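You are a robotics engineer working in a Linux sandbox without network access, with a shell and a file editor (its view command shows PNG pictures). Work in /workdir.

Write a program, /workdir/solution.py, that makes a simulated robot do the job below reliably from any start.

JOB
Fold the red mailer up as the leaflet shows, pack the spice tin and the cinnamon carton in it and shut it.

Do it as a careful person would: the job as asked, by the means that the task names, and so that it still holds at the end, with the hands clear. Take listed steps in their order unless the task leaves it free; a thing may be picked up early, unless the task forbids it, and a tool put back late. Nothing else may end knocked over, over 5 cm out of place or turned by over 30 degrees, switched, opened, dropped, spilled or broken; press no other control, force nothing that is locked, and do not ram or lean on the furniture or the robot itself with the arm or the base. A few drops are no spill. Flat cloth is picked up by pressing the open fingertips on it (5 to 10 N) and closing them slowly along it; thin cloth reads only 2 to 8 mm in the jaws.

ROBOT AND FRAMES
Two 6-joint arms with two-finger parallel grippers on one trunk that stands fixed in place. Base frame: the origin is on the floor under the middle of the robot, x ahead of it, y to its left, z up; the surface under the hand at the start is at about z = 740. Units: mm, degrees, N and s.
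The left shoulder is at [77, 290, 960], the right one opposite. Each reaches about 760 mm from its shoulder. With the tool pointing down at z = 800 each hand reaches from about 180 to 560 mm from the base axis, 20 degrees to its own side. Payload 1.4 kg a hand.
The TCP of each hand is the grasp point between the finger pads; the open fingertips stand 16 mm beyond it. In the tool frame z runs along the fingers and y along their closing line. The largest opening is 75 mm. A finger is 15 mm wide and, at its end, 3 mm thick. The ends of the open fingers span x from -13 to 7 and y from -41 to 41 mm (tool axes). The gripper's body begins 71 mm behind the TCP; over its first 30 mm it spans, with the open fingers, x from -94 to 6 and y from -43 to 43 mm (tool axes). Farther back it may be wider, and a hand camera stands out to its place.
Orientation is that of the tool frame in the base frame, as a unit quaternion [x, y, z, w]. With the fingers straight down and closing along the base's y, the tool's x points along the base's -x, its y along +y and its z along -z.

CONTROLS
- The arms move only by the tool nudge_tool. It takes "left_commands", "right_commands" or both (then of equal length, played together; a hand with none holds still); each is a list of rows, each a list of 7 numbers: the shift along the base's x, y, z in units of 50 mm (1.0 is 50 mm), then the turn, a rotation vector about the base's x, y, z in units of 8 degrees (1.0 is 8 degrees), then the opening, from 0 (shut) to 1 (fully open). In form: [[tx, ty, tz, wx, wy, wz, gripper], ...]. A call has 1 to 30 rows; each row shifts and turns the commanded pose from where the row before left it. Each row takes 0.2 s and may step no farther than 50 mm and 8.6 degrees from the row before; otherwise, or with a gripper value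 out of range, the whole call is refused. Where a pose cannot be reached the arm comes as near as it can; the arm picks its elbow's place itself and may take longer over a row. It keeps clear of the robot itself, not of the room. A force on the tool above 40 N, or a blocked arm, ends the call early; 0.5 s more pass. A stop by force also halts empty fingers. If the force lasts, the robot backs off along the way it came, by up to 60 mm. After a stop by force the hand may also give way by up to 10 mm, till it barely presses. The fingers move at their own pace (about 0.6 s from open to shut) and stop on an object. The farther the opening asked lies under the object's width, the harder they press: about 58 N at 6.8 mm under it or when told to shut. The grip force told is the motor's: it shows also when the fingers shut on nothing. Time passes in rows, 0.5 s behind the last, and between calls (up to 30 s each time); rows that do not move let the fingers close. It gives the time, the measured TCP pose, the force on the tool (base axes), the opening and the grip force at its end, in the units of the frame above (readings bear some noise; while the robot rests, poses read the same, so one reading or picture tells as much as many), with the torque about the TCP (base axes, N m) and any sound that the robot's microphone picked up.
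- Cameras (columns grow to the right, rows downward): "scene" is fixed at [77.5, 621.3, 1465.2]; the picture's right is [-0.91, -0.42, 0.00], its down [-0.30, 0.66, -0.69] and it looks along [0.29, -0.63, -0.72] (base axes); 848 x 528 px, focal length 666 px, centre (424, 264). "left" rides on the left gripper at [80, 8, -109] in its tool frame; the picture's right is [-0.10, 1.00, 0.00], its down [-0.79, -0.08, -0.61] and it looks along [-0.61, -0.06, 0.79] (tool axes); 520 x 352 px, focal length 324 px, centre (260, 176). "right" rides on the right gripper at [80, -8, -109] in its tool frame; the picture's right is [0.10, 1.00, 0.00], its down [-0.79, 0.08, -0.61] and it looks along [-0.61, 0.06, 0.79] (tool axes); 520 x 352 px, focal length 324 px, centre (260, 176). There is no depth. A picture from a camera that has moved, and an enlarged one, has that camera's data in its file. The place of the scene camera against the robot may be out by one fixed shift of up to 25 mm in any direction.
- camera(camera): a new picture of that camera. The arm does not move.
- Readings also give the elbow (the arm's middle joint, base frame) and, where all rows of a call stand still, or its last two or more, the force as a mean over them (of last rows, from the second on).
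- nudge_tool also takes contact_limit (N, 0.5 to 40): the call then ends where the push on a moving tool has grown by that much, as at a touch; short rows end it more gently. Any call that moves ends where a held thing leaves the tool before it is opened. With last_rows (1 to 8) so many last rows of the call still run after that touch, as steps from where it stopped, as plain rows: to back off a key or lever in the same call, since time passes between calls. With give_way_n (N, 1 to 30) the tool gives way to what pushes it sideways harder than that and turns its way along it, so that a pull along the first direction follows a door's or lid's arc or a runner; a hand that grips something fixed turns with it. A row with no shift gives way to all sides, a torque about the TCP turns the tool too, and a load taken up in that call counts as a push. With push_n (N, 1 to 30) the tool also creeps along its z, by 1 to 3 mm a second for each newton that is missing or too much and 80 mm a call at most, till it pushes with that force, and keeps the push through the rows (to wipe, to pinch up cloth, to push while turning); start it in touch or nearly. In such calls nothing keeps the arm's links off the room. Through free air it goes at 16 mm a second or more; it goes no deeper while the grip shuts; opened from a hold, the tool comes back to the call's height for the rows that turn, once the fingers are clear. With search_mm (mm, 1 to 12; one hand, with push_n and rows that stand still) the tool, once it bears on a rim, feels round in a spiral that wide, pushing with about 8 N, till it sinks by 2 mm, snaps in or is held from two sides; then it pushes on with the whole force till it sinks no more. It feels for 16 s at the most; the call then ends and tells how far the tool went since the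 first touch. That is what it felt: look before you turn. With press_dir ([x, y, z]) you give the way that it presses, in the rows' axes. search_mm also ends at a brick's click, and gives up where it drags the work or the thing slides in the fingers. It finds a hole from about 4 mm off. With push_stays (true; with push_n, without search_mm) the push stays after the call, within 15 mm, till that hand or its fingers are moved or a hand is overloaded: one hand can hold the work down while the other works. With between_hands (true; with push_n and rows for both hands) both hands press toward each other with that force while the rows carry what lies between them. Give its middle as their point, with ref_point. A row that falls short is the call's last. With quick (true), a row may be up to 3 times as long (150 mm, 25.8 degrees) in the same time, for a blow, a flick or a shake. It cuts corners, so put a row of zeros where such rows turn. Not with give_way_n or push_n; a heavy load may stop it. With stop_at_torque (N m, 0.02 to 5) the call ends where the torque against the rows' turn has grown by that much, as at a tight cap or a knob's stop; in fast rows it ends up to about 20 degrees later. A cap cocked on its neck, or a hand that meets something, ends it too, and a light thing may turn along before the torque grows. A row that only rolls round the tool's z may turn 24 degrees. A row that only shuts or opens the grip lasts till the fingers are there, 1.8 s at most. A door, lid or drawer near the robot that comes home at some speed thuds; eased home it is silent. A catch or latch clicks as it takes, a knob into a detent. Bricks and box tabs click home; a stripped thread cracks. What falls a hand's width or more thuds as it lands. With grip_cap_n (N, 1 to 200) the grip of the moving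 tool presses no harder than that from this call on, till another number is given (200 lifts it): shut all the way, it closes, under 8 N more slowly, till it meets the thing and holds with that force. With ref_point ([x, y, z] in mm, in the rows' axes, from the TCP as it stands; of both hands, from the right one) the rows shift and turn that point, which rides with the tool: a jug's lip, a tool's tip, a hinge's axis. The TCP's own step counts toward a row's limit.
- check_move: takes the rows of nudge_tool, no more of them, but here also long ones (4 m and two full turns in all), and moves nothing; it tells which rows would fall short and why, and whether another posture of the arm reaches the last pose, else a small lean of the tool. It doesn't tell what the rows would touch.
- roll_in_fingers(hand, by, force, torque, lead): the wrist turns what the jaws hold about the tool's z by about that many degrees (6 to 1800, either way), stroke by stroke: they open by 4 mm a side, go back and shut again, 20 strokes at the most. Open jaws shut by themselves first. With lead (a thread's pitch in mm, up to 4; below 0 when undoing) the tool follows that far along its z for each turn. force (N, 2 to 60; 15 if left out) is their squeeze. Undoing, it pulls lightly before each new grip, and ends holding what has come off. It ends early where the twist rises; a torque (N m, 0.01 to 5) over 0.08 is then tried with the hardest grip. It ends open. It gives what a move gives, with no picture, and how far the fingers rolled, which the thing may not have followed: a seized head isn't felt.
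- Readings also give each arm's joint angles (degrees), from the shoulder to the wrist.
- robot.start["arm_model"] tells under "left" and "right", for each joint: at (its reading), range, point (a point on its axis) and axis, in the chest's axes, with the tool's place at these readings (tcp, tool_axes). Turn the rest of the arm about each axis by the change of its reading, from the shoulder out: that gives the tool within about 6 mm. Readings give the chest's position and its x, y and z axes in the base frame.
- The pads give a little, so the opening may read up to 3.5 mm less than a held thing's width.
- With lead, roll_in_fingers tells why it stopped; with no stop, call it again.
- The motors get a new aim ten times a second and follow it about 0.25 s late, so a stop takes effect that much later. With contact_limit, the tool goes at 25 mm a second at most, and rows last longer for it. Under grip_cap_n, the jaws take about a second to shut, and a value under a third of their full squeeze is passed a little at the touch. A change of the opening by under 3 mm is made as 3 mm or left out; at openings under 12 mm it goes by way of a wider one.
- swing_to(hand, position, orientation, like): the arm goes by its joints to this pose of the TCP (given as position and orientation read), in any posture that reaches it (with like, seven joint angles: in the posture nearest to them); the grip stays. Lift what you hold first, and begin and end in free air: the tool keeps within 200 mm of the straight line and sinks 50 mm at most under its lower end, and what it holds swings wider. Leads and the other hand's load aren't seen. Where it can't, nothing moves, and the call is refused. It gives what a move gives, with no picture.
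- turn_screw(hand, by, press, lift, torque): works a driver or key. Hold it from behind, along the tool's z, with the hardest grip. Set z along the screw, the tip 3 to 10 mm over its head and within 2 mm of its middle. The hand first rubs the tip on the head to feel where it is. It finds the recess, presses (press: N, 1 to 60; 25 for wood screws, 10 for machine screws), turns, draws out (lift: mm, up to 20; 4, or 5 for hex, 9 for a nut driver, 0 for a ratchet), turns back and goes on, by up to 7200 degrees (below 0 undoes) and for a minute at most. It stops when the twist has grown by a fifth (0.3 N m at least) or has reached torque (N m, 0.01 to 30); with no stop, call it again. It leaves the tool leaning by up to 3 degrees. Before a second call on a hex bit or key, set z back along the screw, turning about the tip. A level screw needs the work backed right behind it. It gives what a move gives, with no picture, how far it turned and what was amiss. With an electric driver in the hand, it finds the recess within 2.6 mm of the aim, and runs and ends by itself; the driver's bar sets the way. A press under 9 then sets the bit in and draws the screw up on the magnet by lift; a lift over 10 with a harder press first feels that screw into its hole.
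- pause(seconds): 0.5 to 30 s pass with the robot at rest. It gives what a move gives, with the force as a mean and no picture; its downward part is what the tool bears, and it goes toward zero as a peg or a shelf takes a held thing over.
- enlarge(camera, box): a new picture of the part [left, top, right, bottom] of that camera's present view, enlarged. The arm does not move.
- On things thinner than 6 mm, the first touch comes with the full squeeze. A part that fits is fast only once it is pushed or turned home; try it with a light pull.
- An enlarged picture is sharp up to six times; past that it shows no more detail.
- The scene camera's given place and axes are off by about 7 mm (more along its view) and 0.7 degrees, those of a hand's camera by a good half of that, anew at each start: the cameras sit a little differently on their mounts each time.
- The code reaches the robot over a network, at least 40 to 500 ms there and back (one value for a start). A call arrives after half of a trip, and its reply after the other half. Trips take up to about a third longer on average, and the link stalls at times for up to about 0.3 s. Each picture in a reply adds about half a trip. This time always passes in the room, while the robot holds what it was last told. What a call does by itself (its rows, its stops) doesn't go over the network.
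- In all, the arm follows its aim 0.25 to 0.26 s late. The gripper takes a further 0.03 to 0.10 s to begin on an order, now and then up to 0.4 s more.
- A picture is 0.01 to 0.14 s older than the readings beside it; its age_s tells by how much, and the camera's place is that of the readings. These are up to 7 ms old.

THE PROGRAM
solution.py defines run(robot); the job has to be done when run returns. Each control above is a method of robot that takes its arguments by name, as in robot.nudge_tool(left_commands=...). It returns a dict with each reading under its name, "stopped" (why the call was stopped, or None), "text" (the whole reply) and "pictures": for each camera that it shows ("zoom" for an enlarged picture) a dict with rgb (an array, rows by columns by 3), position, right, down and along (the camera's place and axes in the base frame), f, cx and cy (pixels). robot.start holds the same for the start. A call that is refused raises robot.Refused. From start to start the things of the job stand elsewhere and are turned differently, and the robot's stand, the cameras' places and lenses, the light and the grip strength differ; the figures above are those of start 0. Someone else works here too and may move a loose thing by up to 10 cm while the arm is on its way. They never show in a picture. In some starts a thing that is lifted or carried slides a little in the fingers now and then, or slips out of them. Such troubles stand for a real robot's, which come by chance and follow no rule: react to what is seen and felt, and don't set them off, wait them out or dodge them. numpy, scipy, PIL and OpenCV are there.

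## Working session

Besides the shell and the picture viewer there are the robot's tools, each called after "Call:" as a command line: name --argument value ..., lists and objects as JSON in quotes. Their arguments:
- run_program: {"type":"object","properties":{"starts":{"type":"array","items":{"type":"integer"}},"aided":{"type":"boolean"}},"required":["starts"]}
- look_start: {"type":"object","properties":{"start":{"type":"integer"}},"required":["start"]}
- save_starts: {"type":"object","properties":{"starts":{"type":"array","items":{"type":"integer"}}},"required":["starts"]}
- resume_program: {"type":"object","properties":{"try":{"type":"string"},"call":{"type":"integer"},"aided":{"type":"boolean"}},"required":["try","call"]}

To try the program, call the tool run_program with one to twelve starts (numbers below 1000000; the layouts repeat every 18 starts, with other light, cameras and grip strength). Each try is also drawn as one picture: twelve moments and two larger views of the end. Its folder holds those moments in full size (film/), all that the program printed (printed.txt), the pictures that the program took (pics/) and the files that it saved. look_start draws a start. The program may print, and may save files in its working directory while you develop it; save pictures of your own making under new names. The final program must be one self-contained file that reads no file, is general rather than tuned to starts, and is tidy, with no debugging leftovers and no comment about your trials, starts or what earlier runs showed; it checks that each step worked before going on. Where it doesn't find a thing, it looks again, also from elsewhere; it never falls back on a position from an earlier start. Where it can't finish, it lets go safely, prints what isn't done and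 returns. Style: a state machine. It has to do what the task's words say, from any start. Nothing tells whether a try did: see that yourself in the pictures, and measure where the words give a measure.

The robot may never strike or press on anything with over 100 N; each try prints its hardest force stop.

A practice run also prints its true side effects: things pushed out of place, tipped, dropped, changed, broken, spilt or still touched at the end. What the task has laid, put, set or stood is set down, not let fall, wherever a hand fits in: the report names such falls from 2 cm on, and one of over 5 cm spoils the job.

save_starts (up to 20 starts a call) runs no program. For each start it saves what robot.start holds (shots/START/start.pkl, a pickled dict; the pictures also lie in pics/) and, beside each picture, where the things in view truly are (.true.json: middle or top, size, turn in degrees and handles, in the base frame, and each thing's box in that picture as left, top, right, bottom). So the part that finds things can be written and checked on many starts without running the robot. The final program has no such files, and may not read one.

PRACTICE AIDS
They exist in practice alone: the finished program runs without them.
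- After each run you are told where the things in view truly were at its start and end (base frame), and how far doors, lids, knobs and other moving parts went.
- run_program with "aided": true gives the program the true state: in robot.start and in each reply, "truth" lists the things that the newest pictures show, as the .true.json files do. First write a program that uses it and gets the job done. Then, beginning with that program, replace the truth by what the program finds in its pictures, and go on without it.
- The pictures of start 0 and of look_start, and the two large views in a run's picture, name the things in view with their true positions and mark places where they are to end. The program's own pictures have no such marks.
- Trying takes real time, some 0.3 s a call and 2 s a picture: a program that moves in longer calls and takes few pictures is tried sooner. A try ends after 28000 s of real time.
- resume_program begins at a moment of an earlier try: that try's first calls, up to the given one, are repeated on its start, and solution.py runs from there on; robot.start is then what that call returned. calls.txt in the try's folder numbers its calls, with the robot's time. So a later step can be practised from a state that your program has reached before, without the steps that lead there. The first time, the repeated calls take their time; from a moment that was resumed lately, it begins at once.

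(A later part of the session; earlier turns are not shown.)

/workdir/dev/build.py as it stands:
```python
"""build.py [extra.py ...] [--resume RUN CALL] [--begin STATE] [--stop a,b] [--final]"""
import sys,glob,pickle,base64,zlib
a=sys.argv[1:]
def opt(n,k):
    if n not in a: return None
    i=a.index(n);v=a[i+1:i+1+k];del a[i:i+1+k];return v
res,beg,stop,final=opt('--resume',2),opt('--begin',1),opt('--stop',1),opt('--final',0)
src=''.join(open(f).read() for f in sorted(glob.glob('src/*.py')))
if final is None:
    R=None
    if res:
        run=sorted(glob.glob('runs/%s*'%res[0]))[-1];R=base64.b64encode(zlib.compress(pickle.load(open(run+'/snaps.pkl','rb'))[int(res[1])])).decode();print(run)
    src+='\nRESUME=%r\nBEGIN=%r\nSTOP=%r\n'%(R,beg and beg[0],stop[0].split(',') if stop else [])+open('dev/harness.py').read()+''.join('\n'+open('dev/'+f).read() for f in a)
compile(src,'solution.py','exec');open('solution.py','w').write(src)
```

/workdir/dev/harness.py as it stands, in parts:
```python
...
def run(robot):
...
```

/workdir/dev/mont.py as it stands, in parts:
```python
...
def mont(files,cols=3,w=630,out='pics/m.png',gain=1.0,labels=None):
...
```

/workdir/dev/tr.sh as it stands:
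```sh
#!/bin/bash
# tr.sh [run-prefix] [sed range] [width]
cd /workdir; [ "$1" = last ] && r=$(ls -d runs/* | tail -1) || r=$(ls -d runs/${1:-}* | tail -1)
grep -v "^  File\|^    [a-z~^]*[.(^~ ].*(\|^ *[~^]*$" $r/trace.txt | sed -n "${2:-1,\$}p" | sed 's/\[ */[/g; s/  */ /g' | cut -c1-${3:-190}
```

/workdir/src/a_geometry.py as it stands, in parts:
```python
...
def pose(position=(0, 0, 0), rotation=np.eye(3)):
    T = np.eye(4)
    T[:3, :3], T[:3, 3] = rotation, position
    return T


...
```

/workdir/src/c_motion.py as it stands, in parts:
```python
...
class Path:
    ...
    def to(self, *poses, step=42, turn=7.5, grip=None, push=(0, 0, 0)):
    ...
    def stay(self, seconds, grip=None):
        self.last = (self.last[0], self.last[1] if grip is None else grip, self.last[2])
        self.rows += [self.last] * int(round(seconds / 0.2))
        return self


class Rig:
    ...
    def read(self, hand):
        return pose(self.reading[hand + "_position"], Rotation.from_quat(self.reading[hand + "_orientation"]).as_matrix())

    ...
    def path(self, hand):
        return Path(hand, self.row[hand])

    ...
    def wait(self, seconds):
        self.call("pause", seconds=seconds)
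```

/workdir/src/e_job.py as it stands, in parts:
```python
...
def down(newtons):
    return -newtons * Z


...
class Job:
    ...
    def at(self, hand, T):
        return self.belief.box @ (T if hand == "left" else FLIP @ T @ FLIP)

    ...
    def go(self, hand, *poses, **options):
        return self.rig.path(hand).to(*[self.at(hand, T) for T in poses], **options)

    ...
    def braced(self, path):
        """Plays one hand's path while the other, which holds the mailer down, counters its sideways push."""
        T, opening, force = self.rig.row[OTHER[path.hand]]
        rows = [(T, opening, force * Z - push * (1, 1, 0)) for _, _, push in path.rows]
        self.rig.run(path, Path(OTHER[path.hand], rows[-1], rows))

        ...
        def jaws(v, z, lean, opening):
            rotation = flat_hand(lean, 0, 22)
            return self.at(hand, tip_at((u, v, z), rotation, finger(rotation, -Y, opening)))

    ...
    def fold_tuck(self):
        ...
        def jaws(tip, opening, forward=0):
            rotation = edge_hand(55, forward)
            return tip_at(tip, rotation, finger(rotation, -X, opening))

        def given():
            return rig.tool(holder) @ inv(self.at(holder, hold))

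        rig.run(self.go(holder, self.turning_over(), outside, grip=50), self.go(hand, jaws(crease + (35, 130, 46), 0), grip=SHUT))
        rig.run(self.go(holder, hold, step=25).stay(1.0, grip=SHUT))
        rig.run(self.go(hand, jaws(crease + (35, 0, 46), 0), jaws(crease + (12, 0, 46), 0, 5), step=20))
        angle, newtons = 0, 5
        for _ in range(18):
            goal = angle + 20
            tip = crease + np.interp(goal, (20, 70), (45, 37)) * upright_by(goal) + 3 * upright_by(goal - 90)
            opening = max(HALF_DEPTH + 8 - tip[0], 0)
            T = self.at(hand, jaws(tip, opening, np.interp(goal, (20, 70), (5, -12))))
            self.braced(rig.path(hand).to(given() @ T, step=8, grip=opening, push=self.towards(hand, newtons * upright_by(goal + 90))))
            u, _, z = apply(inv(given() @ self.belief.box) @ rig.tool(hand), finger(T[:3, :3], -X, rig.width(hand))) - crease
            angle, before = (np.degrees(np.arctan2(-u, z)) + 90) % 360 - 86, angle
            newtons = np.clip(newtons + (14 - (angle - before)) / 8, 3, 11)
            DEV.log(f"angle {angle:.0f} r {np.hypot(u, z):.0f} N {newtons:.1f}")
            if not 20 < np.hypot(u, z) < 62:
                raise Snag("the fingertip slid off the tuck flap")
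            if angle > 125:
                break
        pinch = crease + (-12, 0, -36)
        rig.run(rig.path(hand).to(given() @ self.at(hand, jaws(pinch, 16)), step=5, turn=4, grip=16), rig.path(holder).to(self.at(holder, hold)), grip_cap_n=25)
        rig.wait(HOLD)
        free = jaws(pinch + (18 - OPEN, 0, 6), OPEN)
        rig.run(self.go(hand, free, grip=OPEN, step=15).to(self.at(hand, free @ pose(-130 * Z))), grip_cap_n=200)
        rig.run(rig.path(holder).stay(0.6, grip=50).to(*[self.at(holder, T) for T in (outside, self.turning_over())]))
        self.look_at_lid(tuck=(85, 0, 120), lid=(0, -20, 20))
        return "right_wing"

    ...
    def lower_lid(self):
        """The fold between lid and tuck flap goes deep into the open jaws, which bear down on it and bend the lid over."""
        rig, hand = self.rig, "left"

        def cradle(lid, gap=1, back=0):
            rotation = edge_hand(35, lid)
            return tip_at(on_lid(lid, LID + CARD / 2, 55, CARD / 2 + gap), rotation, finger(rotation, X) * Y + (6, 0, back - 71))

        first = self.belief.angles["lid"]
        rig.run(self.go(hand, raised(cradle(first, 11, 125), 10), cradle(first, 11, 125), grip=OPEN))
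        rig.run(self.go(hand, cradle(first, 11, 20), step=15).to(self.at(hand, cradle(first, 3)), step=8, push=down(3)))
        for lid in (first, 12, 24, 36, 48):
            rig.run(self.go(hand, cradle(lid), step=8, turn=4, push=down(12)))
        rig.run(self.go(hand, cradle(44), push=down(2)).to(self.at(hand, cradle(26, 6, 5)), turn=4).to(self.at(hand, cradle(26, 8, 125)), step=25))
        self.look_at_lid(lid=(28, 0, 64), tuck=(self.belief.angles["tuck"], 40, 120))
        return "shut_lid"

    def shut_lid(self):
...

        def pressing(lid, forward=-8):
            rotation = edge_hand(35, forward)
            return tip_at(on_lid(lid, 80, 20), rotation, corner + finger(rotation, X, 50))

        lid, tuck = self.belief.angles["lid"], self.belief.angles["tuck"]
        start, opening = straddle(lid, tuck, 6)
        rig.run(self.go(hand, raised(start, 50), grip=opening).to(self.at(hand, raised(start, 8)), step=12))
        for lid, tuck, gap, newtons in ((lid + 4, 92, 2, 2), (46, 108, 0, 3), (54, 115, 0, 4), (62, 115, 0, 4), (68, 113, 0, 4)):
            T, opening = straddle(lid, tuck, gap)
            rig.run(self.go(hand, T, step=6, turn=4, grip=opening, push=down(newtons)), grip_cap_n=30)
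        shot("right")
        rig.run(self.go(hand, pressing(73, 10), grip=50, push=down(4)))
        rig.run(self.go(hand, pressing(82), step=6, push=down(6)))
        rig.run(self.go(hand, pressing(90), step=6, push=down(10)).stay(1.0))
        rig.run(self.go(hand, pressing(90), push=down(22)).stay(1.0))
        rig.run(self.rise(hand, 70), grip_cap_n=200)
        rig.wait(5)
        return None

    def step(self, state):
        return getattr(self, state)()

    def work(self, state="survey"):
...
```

```bash
cd /workdir; dev/tr.sh last '1,$' 170 | grep -v "fold_wing\|camera"
```

```text
--- lower_lid @175
176 457.6 lower_lid l:[28 77 214] lag[1 -3 1] F[2 -1 2] w75 [392 2 741 2 t0] BW=90 carton[460 -387 750 -71 0] FW=90 LBE=90 LFE=90 LIW=96 LLW=97 LOW=90 LWT=83 RBE=90 RFE=9
177 460.5 lower_lid l:[33 6 116] lag[-9 -4 -4] F[0 3 5] w75 [392 -4 743 2 t1] TF=96
178 461.9 lower_lid l:[39 7 114] lag[-16 -5 -1] F[2 0 14] w75 [393 -4 744 2 t2] TF=98
179 463.2 lower_lid l:[28 7 109] lag[-14 -5 -4] F[1 0 13] w75 [392 -4 742 2 t0] lid=8 TF=100
180 464.7 lower_lid l:[10 8 96] lag[-2 -6 -1] F[-3 1 13] w75 [393 -4 744 2 t2] lid=28
181 466.3 lower_lid l:[3 7 76] lag[0 -6 7] F[-2 0 11] w75 [404 -3 741 -2 t0] lid=43 TF=99
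182 467.8 lower_lid l:[7 4 83] lag[-7 -3 -11] F[-3 5 19] w74 [404 -3 741 -2 t0] FW=91 TF=91
183 471.2 lower_lid l:[-31 73 191] lag[-1 0 -3] F[1 -2 -2] w75 [393 -2 741 1 t0] lid=21
184 473.0 look_at_lid l:[8 213 214] lag[2 2 1] F[-6 2 -2] w0 r:[10 -215 214] lag[0 0 1] F[-4 0 -1] w0 [393 -2 741 1 t0] 
 fit 0.96/168 [394.5 -12. 0.4] f=91 b=90 l=24 t=89 lfe=90 lbe=90 lw=92 lo=90 lt=90 li=90 rfe=90 rbe=90 rw=92 ro=90 rt=90 ri=90
 fit 1.00/183 [395.9 -9.7 0.7] f=91 b=90 l=23 t=90 lfe=90 lbe=90 lw=92 lo=90 lt=90 li=90 rfe=90 rbe=90 rw=92 ro=90 rt=90 ri=90
--- shut_lid @186
187 476.7 shut_lid l:[7 17 164] lag[1 0 -1] F[0 0 1] w52 [393 -2 741 1 t0] 
188 478.0 shut_lid l:[-1 18 146] lag[2 -1 3] F[5 -2 1] w49 [393 -2 741 1 t0] lid=27 TF=97
189 480.1 shut_lid l:[-24 19 118] lag[5 -2 4] F[5 -3 1] w42 [392 -2 741 1 t0] lid=48 TF=111
190 481.5 shut_lid l:[-31 19 102] lag[7 -2 7] F[2 -1 1] w38 [391 -2 741 1 t0] LLW=94 lid=58 TF=117
191 482.8 shut_lid l:[-36 18 91] lag[6 -2 7] F[4 -3 2] w38 [391 -2 741 1 t0] lid=66
192 484.5 shut_lid l:[-37 19 83] lag[5 -2 6] F[0 -1 5] w38 [392 -2 741 1 t0] lid=70
194 486.4 shut_lid l:[-40 19 85] lag[-2 -3 4] F[-3 2 2] w50 [392 -2 741 1 t0] lid=73 TF=103
195 487.7 shut_lid l:[-42 19 78] lag[-2 -2 7] F[-4 1 3] w50 [392 -2 741 1 t0] FW=90 lid=86 TF=95
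196 489.9 shut_lid l:[-44 19 70] lag[-1 -2 4] F[1 0 12] w50 [391 -2 741 1 t0] lid=91 TF=93
197 492.3 shut_lid l:[-45 20 68] lag[0 -4 6] F[0 2 24] w50 [391 -2 741 1 t0] 
198 494.6 shut_lid l:[-42 16 142] lag[-3 0 1] F[0 0 -2] w50 [391 -2 741 1 t0] lid=74 TF=101
199 500.4 pause [391 -2 741 1 t0] 
--- end @199
```

```bash
cd /workdir; python3 - <<'E'
s=open('src/e_job.py').read()
a=s.index("            if angle > 125:");b=s.index("        rig.run(rig.path(holder).stay(0.6, grip=50)")
s=s[:a]+'''            if angle > 92:
                break
        free = jaws(crease + (-30, 0, 60), opening, -5)
        self.braced(rig.path(hand).to(given() @ self.at(hand, free), step=12).to(self.at(hand, free @ pose(-110 * Z))))
'''+s[b:]
s=s.replace("            goal = angle + 20\n","            goal = min(angle + 20, 102)\n").replace("tuck=(85, 0, 120)","tuck=(55, 0, 120)")
s=s.replace('''        for lid in (first, 12, 24, 36, 48):
            rig.run(self.go(hand, cradle(lid), step=8, turn=4, push=down(12)))''','''        for lid, newtons in ((first, 12), (12, 12), (24, 10), (36, 7), (48, 5)):
            rig.run(self.go(hand, cradle(lid), step=8, turn=4, push=down(newtons)))''')
s=s.replace('''        rig.wait(5)
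        return None''','''        rig.wait(5)
        rig.run(self.go(hand, pressing(72), pressing(90), step=8, push=down(10)))
        rig.wait(30)
        rig.run(self.go(hand, pressing(80), pressing(66), step=2))
        rig.wait(10)
        return None''').replace("(54, 115, 0, 4), (62, 115, 0, 4), (68, 113, 0, 4)","(54, 112, 0, 3), (62, 112, 0, 3), (67, 110, 0, 3)").replace("(46, 108, 0, 3)","(46, 106, 0, 3)")
open('src/e_job.py','w').write(s)
E
python3 dev/build.py --resume 047_start0 131 --begin fold_tuck
```

```text
runs/047_start0
```

Call:
resume_program --try "047_start0" --call 131 --aided true

```text
start 0: the program ran to its end; ended at 538 s after 67 calls; force stops 0; side effects: none; picture: runs/054_start0/film.png
truly, at the start (base frame, mm): red mailer middle [329.0, -13.0, 741.0], turned -80.0 degrees; spice tin middle [394.0, 370.0, 750.0], turned -121.0 degrees; red mailer inside top [333.0, -12.0, 743.0], turned -80.0 degrees; cinnamon carton middle [460.0, -387.0, 750.0], turned -71.0 degrees; red mailer left outer wall middle [307.0, 116.0, 741.0], turned to -0.0 degrees (shut 90.0, open 0.0); red mailer left wall top middle [301.0, 152.0, 741.0], turned to 0.0 degrees (shut 90.0, open 0.0); red mailer left inner wall middle [295.0, 186.0, 741.0], turned to 0.0 degrees (shut 90.0, open 0.0); red mailer left back ear middle [398.0, 122.0, 741.0], turned to 0.0 degrees (shut 90.0, open 0.0); red mailer left front ear middle [220.0, 92.0, 741.0], turned to -0.0 degrees (shut 90.0, open 0.0); red mailer right outer wall middle [351.0, -142.0, 741.0], turned to -0.0 degrees (shut 90.0, open 0.0); red mailer right front ear middle [260.0, -148.0, 741.0], turned to -0.0 degrees (shut 90.0, open 0.0); red mailer right wall top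 middle [357.0, -177.0, 741.0], turned to 0.0 degrees (shut 90.0, open 0.0); red mailer right inner wall middle [363.0, -212.0, 741.0], turned to 0.0 degrees (shut 90.0, open 0.0); red mailer front wall middle [239.0, -28.0, 741.0], turned to 0.0 degrees (shut 90.0, open 0.0); red mailer back wall middle [420.0, 2.0, 741.0], turned to -0.0 degrees (shut 90.0, open 0.0); red mailer right back ear middle [438.0, -117.0, 741.0], turned to 0.0 degrees (shut 90.0, open 0.0)
truly, at the end (base frame, mm): red mailer middle [471.0, -5.0, 742.0], turned -92.0 degrees; spice tin middle [394.0, 370.0, 750.0], turned -121.0 degrees; red mailer inside top [475.0, -5.0, 743.0], turned -92.0 degrees; cinnamon carton middle [460.0, -387.0, 750.0], turned -71.0 degrees; red mailer front wall middle [412.0, -3.0, 774.0], turned to 90.1 degrees (shut 90.0, open 0.0); red mailer tuck flap middle [455.0, -4.0, 918.0], turned to 53.7 degrees (shut 90.0, open 0.0); red mailer lid middle [506.0, -6.0, 859.0], turned to 22.3 degrees (shut 90.0, open 0.0); red mailer left wall top middle [475.0, 90.0, 806.0], turned to 94.9 degrees (shut 90.0, open 0.0); red mailer right lid wing middle [480.0, -90.0, 850.0], turned to 95.8 degrees (shut 90.0, open 0.0); red mailer left inner wall middle [475.0, 86.0, 774.0], turned to 84.4 degrees (shut 90.0, open 0.0); red mailer left outer wall middle [475.0, 93.0, 774.0], turned to 89.6 degrees (shut 90.0, open 0.0); red mailer right wall top middle [467.0, -100.0, 807.0], turned to 82.1 degrees (shut 90.0, open 0.0); red mailer left lid wing middle [502.0, 103.0, 856.0], turned to 20.6 degrees (shut 90.0, open 0.0); red mailer right inner wall middle [467.0, -96.0, 775.0], turned to 97.2 degrees (shut 90.0, open 0.0); red mailer right outer wall middle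 [467.0, -103.0, 774.0], turned to 89.6 degrees (shut 90.0, open 0.0); red mailer back wall middle [529.0, -7.0, 774.0], turned to 91.1 degrees (shut 90.0, open 0.0)
truly, parts that move: red mailer left outer wall turns from 90 (shut) to 0 (open) degrees: -0 at the start, -0 to 89.6 on the way, 89.6 at the end; red mailer left wall top turns from 90 (shut) to 0 (open) degrees: 0 at the start, 0 to 95.1 on the way, 94.9 at the end; red mailer left inner wall turns from 90 (shut) to 0 (open) degrees: 0 at the start, 0 to 96.6 on the way, 84.4 at the end; red mailer left back ear turns from 90 (shut) to 0 (open) degrees: 0 at the start, 0 to 89.5 on the way, 89.5 at the end; red mailer left front ear turns from 90 (shut) to 0 (open) degrees: -0 at the start, -0 to 89.5 on the way, 89.5 at the end; red mailer right outer wall turns from 90 (shut) to 0 (open) degrees: -0 at the start, -0 to 89.6 on the way, 89.6 at the end; red mailer right front ear turns from 90 (shut) to 0 (open) degrees: -0 at the start, -0 to 89.5 on the way, 89.5 at the end; red mailer right wall top turns from 90 (shut) to 0 (open) degrees: 0 at the start, 0 to 82.1 on the way, 82.1 at the end
```

```bash
cd /workdir; dev/tr.sh last '1,$' 170 | grep -v "fold_wing\|camera\|_front"
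```

```text
--- fold_tuck @131
132 346.2 fold_tuck l:[57 149 182] lag[2 0 3] F[4 1 -1] w50 r:[94 -154 225] lag[0 -1 2] F[-5 1 -2] w0 [390 12 741 1 t0] BW=89 carton[460 -387 750 -71 0] FW=89 LBE=90 LFE=
133 349.7 fold_tuck l:[56 58 135] lag[3 0 -3] F[-1 1 3] w2 [386 6 741 1 t0] 
134 352.3 fold_tuck r:[72 -26 225] lag[-1 1 2] F[7 0 1] w0 [386 6 742 1 t0] 
135 353.7 fold_tuck l:[58 59 135] lag[1 -1 -3] F[-7 2 2] w2 r:[57 -26 222] lag[-3 1 7] F[9 -1 2] w21 [388 6 741 0 t0] lid=3 TF=16
angle 16 r 38 N 4.8
136 354.8 fold_tuck l:[58 59 135] lag[1 -1 -3] F[-8 1 0] w2 r:[57 -25 219] lag[-9 2 1] F[9 -1 6] w30 [389 6 741 0 t0] TF=20
angle 24 r 37 N 5.5
137 355.8 fold_tuck l:[58 59 135] lag[1 -1 -3] F[-7 1 2] w2 r:[57 -25 218] lag[-12 2 -3] F[-1 -2 4] w34 [389 6 741 0 t0] 
angle 26 r 36 N 7.0
138 356.7 fold_tuck l:[59 59 135] lag[0 -1 -3] F[-7 2 2] w2 r:[56 -25 216] lag[-13 2 -3] F[3 -1 6] w34 [389 6 742 0 t1] TF=22
angle 28 r 36 N 8.5
139 358.2 fold_tuck l:[59 59 135] lag[0 -1 -3] F[-7 1 1] w2 r:[49 -24 209] lag[-5 1 2] F[2 -2 5] w37 [389 6 742 0 t0] TF=40
angle 45 r 36 N 8.1
140 359.4 fold_tuck l:[60 58 135] lag[-1 0 -3] F[-1 2 0] w2 r:[38 -23 186] lag[4 0 13] F[-5 -1 3] w41 [390 5 742 0 t1] TF=81
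angle 85 r 40 N 4.9
141 361.1 fold_tuck l:[60 56 135] lag[-1 2 -3] F[2 1 3] w2 r:[43 -24 169] lag[0 0 6] F[2 2 4] w45 [391 4 743 1 t1] TF=105
angle 110 r 39 N 3.4
142 363.7 fold_tuck l:[60 56 135] lag[-1 2 -3] F[1 1 2] w2 r:[57 -116 299] lag[0 1 3] F[-8 1 -4] w45 [392 3 742 2 t0] lid=1 TF=54
143 368.5 fold_tuck l:[11 224 166] lag[-1 1 -1] F[5 1 1] w50 [392 3 741 2 t0] 
144 371.9 look_at_lid l:[9 214 215] lag[1 1 0] F[4 0 0] w0 r:[10 -217 212] lag[0 2 3] F[4 0 1] w0 [392 3 741 2 t0] 
 fit 1.00/130 [394.3 -3.5 1.6] f=91 b=89 l=3 t=49 lfe=90 lbe=90 lw=3 lo=90 lt=90 li=90 rfe=90 rbe=90 ro=90 rt=90 ri=90
 fit 1.00/153 [394.6 -3.6 1.6] f=91 b=89 l=3 t=44 lfe=90 lbe=90 lw=3 lo=90 lt=90 li=90 rfe=90 rbe=90 ro=90 rt=90 ri=90
--- right_wing @146
153 396.7 pause [396 3 742 1 t0] 
156 408.1 look_at_lid l:[7 213 210] lag[3 2 5] F[-2 0 -1] w0 r:[13 -216 213] lag[-3 1 2] F[7 0 3] w0 [395 2 741 0 t0] 
 fit 1.00/142 [397.6 -2.9 0.2] f=91 b=89 t=45 lfe=90 lbe=90 lw=3 lo=90 lt=90 li=90 rfe=90 rbe=90 rw=92 ro=90 rt=90 ri=90
 fit 1.00/181 [397.4 -3.8 0.2] f=91 b=89 t=41 lfe=90 lbe=90 lw=3 lo=90 lt=90 li=90 rfe=90 rbe=90 rw=92 ro=90 rt=90 ri=90
--- left_wing @158
165 432.8 pause [407 -5 741 -4 t0] 
168 444.3 look_at_lid l:[10 215 214] lag[0 0 1] F[6 0 2] w0 r:[11 -216 210] lag[-1 1 5] F[-3 0 -2] w0 [400 3 741 1 t0] 
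 fit 1.00/151 [401.4 -3.7 0.8] f=91 b=89 l=2 t=33 lfe=90 lbe=90 lw=92 lo=90 lt=90 li=90 rfe=90 rbe=90 rw=92 ro=90 rt=90 ri=90
 fit 1.00/158 [402.1 -4.3 0.9] f=90 b=89 l=2 t=31 lfe=90 lbe=90 lw=92 lo=90 lt=90 li=90 rfe=90 rbe=90 rw=92 ro=90 rt=90 ri=90
--- lower_lid @170
171 447.3 lower_lid l:[27 73 215] lag[3 0 0] F[-3 3 -1] w75 [400 3 741 1 t0] 
172 450.1 lower_lid l:[27 6 116] lag[-3 -5 -4] F[-5 6 7] w75 [408 -10 742 1 t0] lid=3 TF=89
173 451.4 lower_lid l:[32 7 113] lag[-9 -5 -1] F[1 0 11] w75 [408 -10 743 1 t2] TF=92
174 452.8 lower_lid l:[20 8 106] lag[-5 -6 -1] F[1 1 12] w75 [408 -10 741 1 t0] lid=13
175 454.4 lower_lid l:[9 8 95] lag[-1 -6 0] F[-1 1 11] w75 [408 -10 741 1 t0] LIW=91 LLW=28 LWT=88 lid=26 TF=90
176 455.7 lower_lid l:[6 6 85] lag[-3 -4 -1] F[0 1 10] w75 [408 -10 741 1 t0] BW=91 LIW=84 LLW=21 LWT=95 lid=34 TF=93
177 457.1 lower_lid l:[8 3 83] lag[-7 -1 -11] F[0 2 8] w75 [409 -11 741 0 t0] LLW=11 lid=41 TF=90
178 460.1 lower_lid l:[-32 75 189] lag[0 -1 -1] F[1 -1 0] w75 [401 -4 742 2 t0] LLW=22 lid=19 TF=54
179 461.8 look_at_lid l:[10 216 217] lag[0 -1 -2] F[-5 1 -1] w0 r:[12 -216 212] lag[-2 1 3] F[-3 0 -2] w0 [401 -4 742 2 t0] 
 fit 1.00/186 [401.2 -12.9 1.5] f=91 b=90 l=31 t=40 lfe=90 lbe=90 lw=92 lo=90 lt=90 li=90 rfe=90 rbe=90 rw=92 ro=90 rt=90 ri=90
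 fit 1.00/178 [402.5 -10.8 1.7] f=91 b=90 l=30 t=40 lfe=90 lbe=90 lw=92 lo=90 lt=90 li=90 rfe=90 rbe=90 rw=92 ro=90 rt=90 ri=90
--- shut_lid @181
182 465.7 shut_lid l:[-15 16 185] lag[5 1 -3] F[4 -1 3] w40 [401 -4 742 2 t0] lid=21
183 468.1 shut_lid l:[-17 12 160] lag[9 5 -20] F[0 0 8] w52 [433 -10 741 1 t0] LLW=14 lid=39 TF=72
184 469.9 shut_lid l:[-25 14 119] lag[5 2 3] F[4 -3 1] w44 [466 -8 742 0 t0] LLW=10 lid=42 TF=83
185 471.2 shut_lid l:[-27 15 107] lag[2 2 4] F[3 -3 2] w40 [466 -8 742 0 t0] LLW=8 lid=44
186 472.5 shut_lid l:[-39 23 85] lag[9 -7 13] F[3 -1 0] w40 [466 -8 742 0 t0] LLW=21 lid=19 TF=54
187 473.7 shut_lid l:[-42 24 77] lag[9 -7 13] F[1 1 2] w40 [466 -8 742 0 t0] 
189 475.4 shut_lid l:[-53 25 76] lag[11 -8 14] F[-4 3 0] w50 [466 -8 742 0 t0] 
190 476.7 shut_lid l:[-54 26 68] lag[10 -10 17] F[-4 2 0] w50 [466 -8 742 0 t0] 
191 478.9 shut_lid l:[-64 35 47] lag[19 -18 26] F[0 0 2] w50 [466 -8 742 0 t0] 
192 481.2 shut_lid l:[-83 60 16] lag[38 -43 58] F[-3 0 2] w50 [471 -5 742 -2 t0] lid=25 TF=62
193 483.6 shut_lid l:[-45 17 141] lag[0 0 3] F[0 0 -3] w50 [471 -5 742 -2 t0] lid=22 TF=54
194 489.3 pause [471 -5 742 -2 t0] 
195 492.1 shut_lid l:[-63 35 47] lag[18 -19 26] F[1 0 1] w50 [471 -5 742 -2 t0] 
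196 522.8 pause [471 -5 742 -2 t0] 
197 527.0 shut_lid l:[-39 16 106] lag[1 1 0] F[-3 0 -2] w50 [471 -5 742 -2 t0] 
198 537.8 pause [471 -5 742 -2 t0] 
--- end @198
```

```bash
cd /workdir; dev/tr.sh last '1,$' 170 | grep  "fold_wing\|_front"; python3 -c "
import sys;sys.path.insert(0,'dev');from mont import *
f=[f'runs/054_start0/fit_{n}.jpg' for n in('169_left','170_right','180_left','181_right')];mont(f,2,600)"
```

```text
147 378.4 hold_front l:[-57 55 25] lag[-2 3 1] F[1 0 20] w2 [396 3 742 1 t0] lid=-1
148 385.2 fold_wing r:[72 -128 110] lag[1 -1 2] F[1 0 -2] w4 [396 3 742 1 t0] 
149 386.9 fold_wing r:[59 -125 110] lag[-3 -1 2] F[6 -3 -2] w22 [396 2 742 1 t0] RLW=24
150 388.4 fold_wing r:[39 -98 109] lag[4 -3 3] F[2 -2 -1] w48 [395 2 742 1 t0] RLW=84
151 390.0 fold_wing r:[44 -65 112] lag[1 -1 0] F[0 -2 -1] w45 [396 2 742 1 t0] RLW=126 TF=64
152 391.9 fold_wing r:[60 -51 112] lag[-5 3 0] F[-5 0 2] w14 [396 3 741 1 t0] lid=-3 RLW=165 TF=62
154 401.4 fold_wing r:[11 -226 163] lag[-1 1 2] F[4 -1 -1] w75 [395 1 742 1 t0] RLW=96
155 404.6 release_front l:[-60 57 105] lag[1 1 1] F[1 -2 -1] w40 [395 2 741 0 t0] lid=-1 TF=54
159 414.6 hold_front r:[-56 -58 22] lag[-3 0 4] F[0 -2 19] w2 [399 3 741 1 t0] lid=-3
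160 421.4 fold_wing l:[65 128 111] lag[0 1 1] F[4 1 -2] w4 [399 3 741 1 t0] LLW=16
161 422.5 fold_wing l:[54 125 111] lag[2 2 1] F[0 0 0] w22 [399 4 741 1 t0] LLW=41
162 424.0 fold_wing l:[40 99 111] lag[3 2 1] F[6 3 -3] w48 [400 3 742 0 t0] LLW=34 TF=72
163 426.1 fold_wing l:[58 78 113] lag[-13 -12 -1] F[-1 6 -1] w44 [407 -2 742 -4 t0] LLW=30
164 428.0 fold_wing l:[78 68 113] lag[-23 -19 -1] F[4 11 4] w13 [408 -6 741 -5 t0] LLW=21
166 437.6 fold_wing l:[9 225 166] lag[1 0 -1] F[6 1 1] w75 <the right forearm leant on something, up to 4 N:> [399 2 742 1 t0] LLW=30 lid=0
167 440.9 release_front r:[-56 -58 103] lag[-3 0 3] F[1 1 -2] w40 [400 3 741 1 t0] TF=54[ WARN:0@0.017] global loadsave.cpp:275 findDecoder imread_('runs/054_start0/fit_169_left.jpg'): can't open/read file: check file path/integrity
Traceback (most recent call last):
  File "<string>", line 3, in <module>
    f=[f'runs/054_start0/fit_{n}.jpg' for n in('169_left','170_right','180_left','181_right')];mont(f,2,600)
                                                                                               ~~~~^^^^^^^^^
  File "/workdir/dev/mont.py", line 7, in mont
    s=min(w/im.shape[1],h/im.shape[0]);im=cv2.resize(im,None,fx=s,fy=s,interpolation=cv2.INTER_AREA if s<1 else cv2.INTER_CUBIC)
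            ^^^^^^^^
AttributeError: 'NoneType' object has no attribute 'shape'
```

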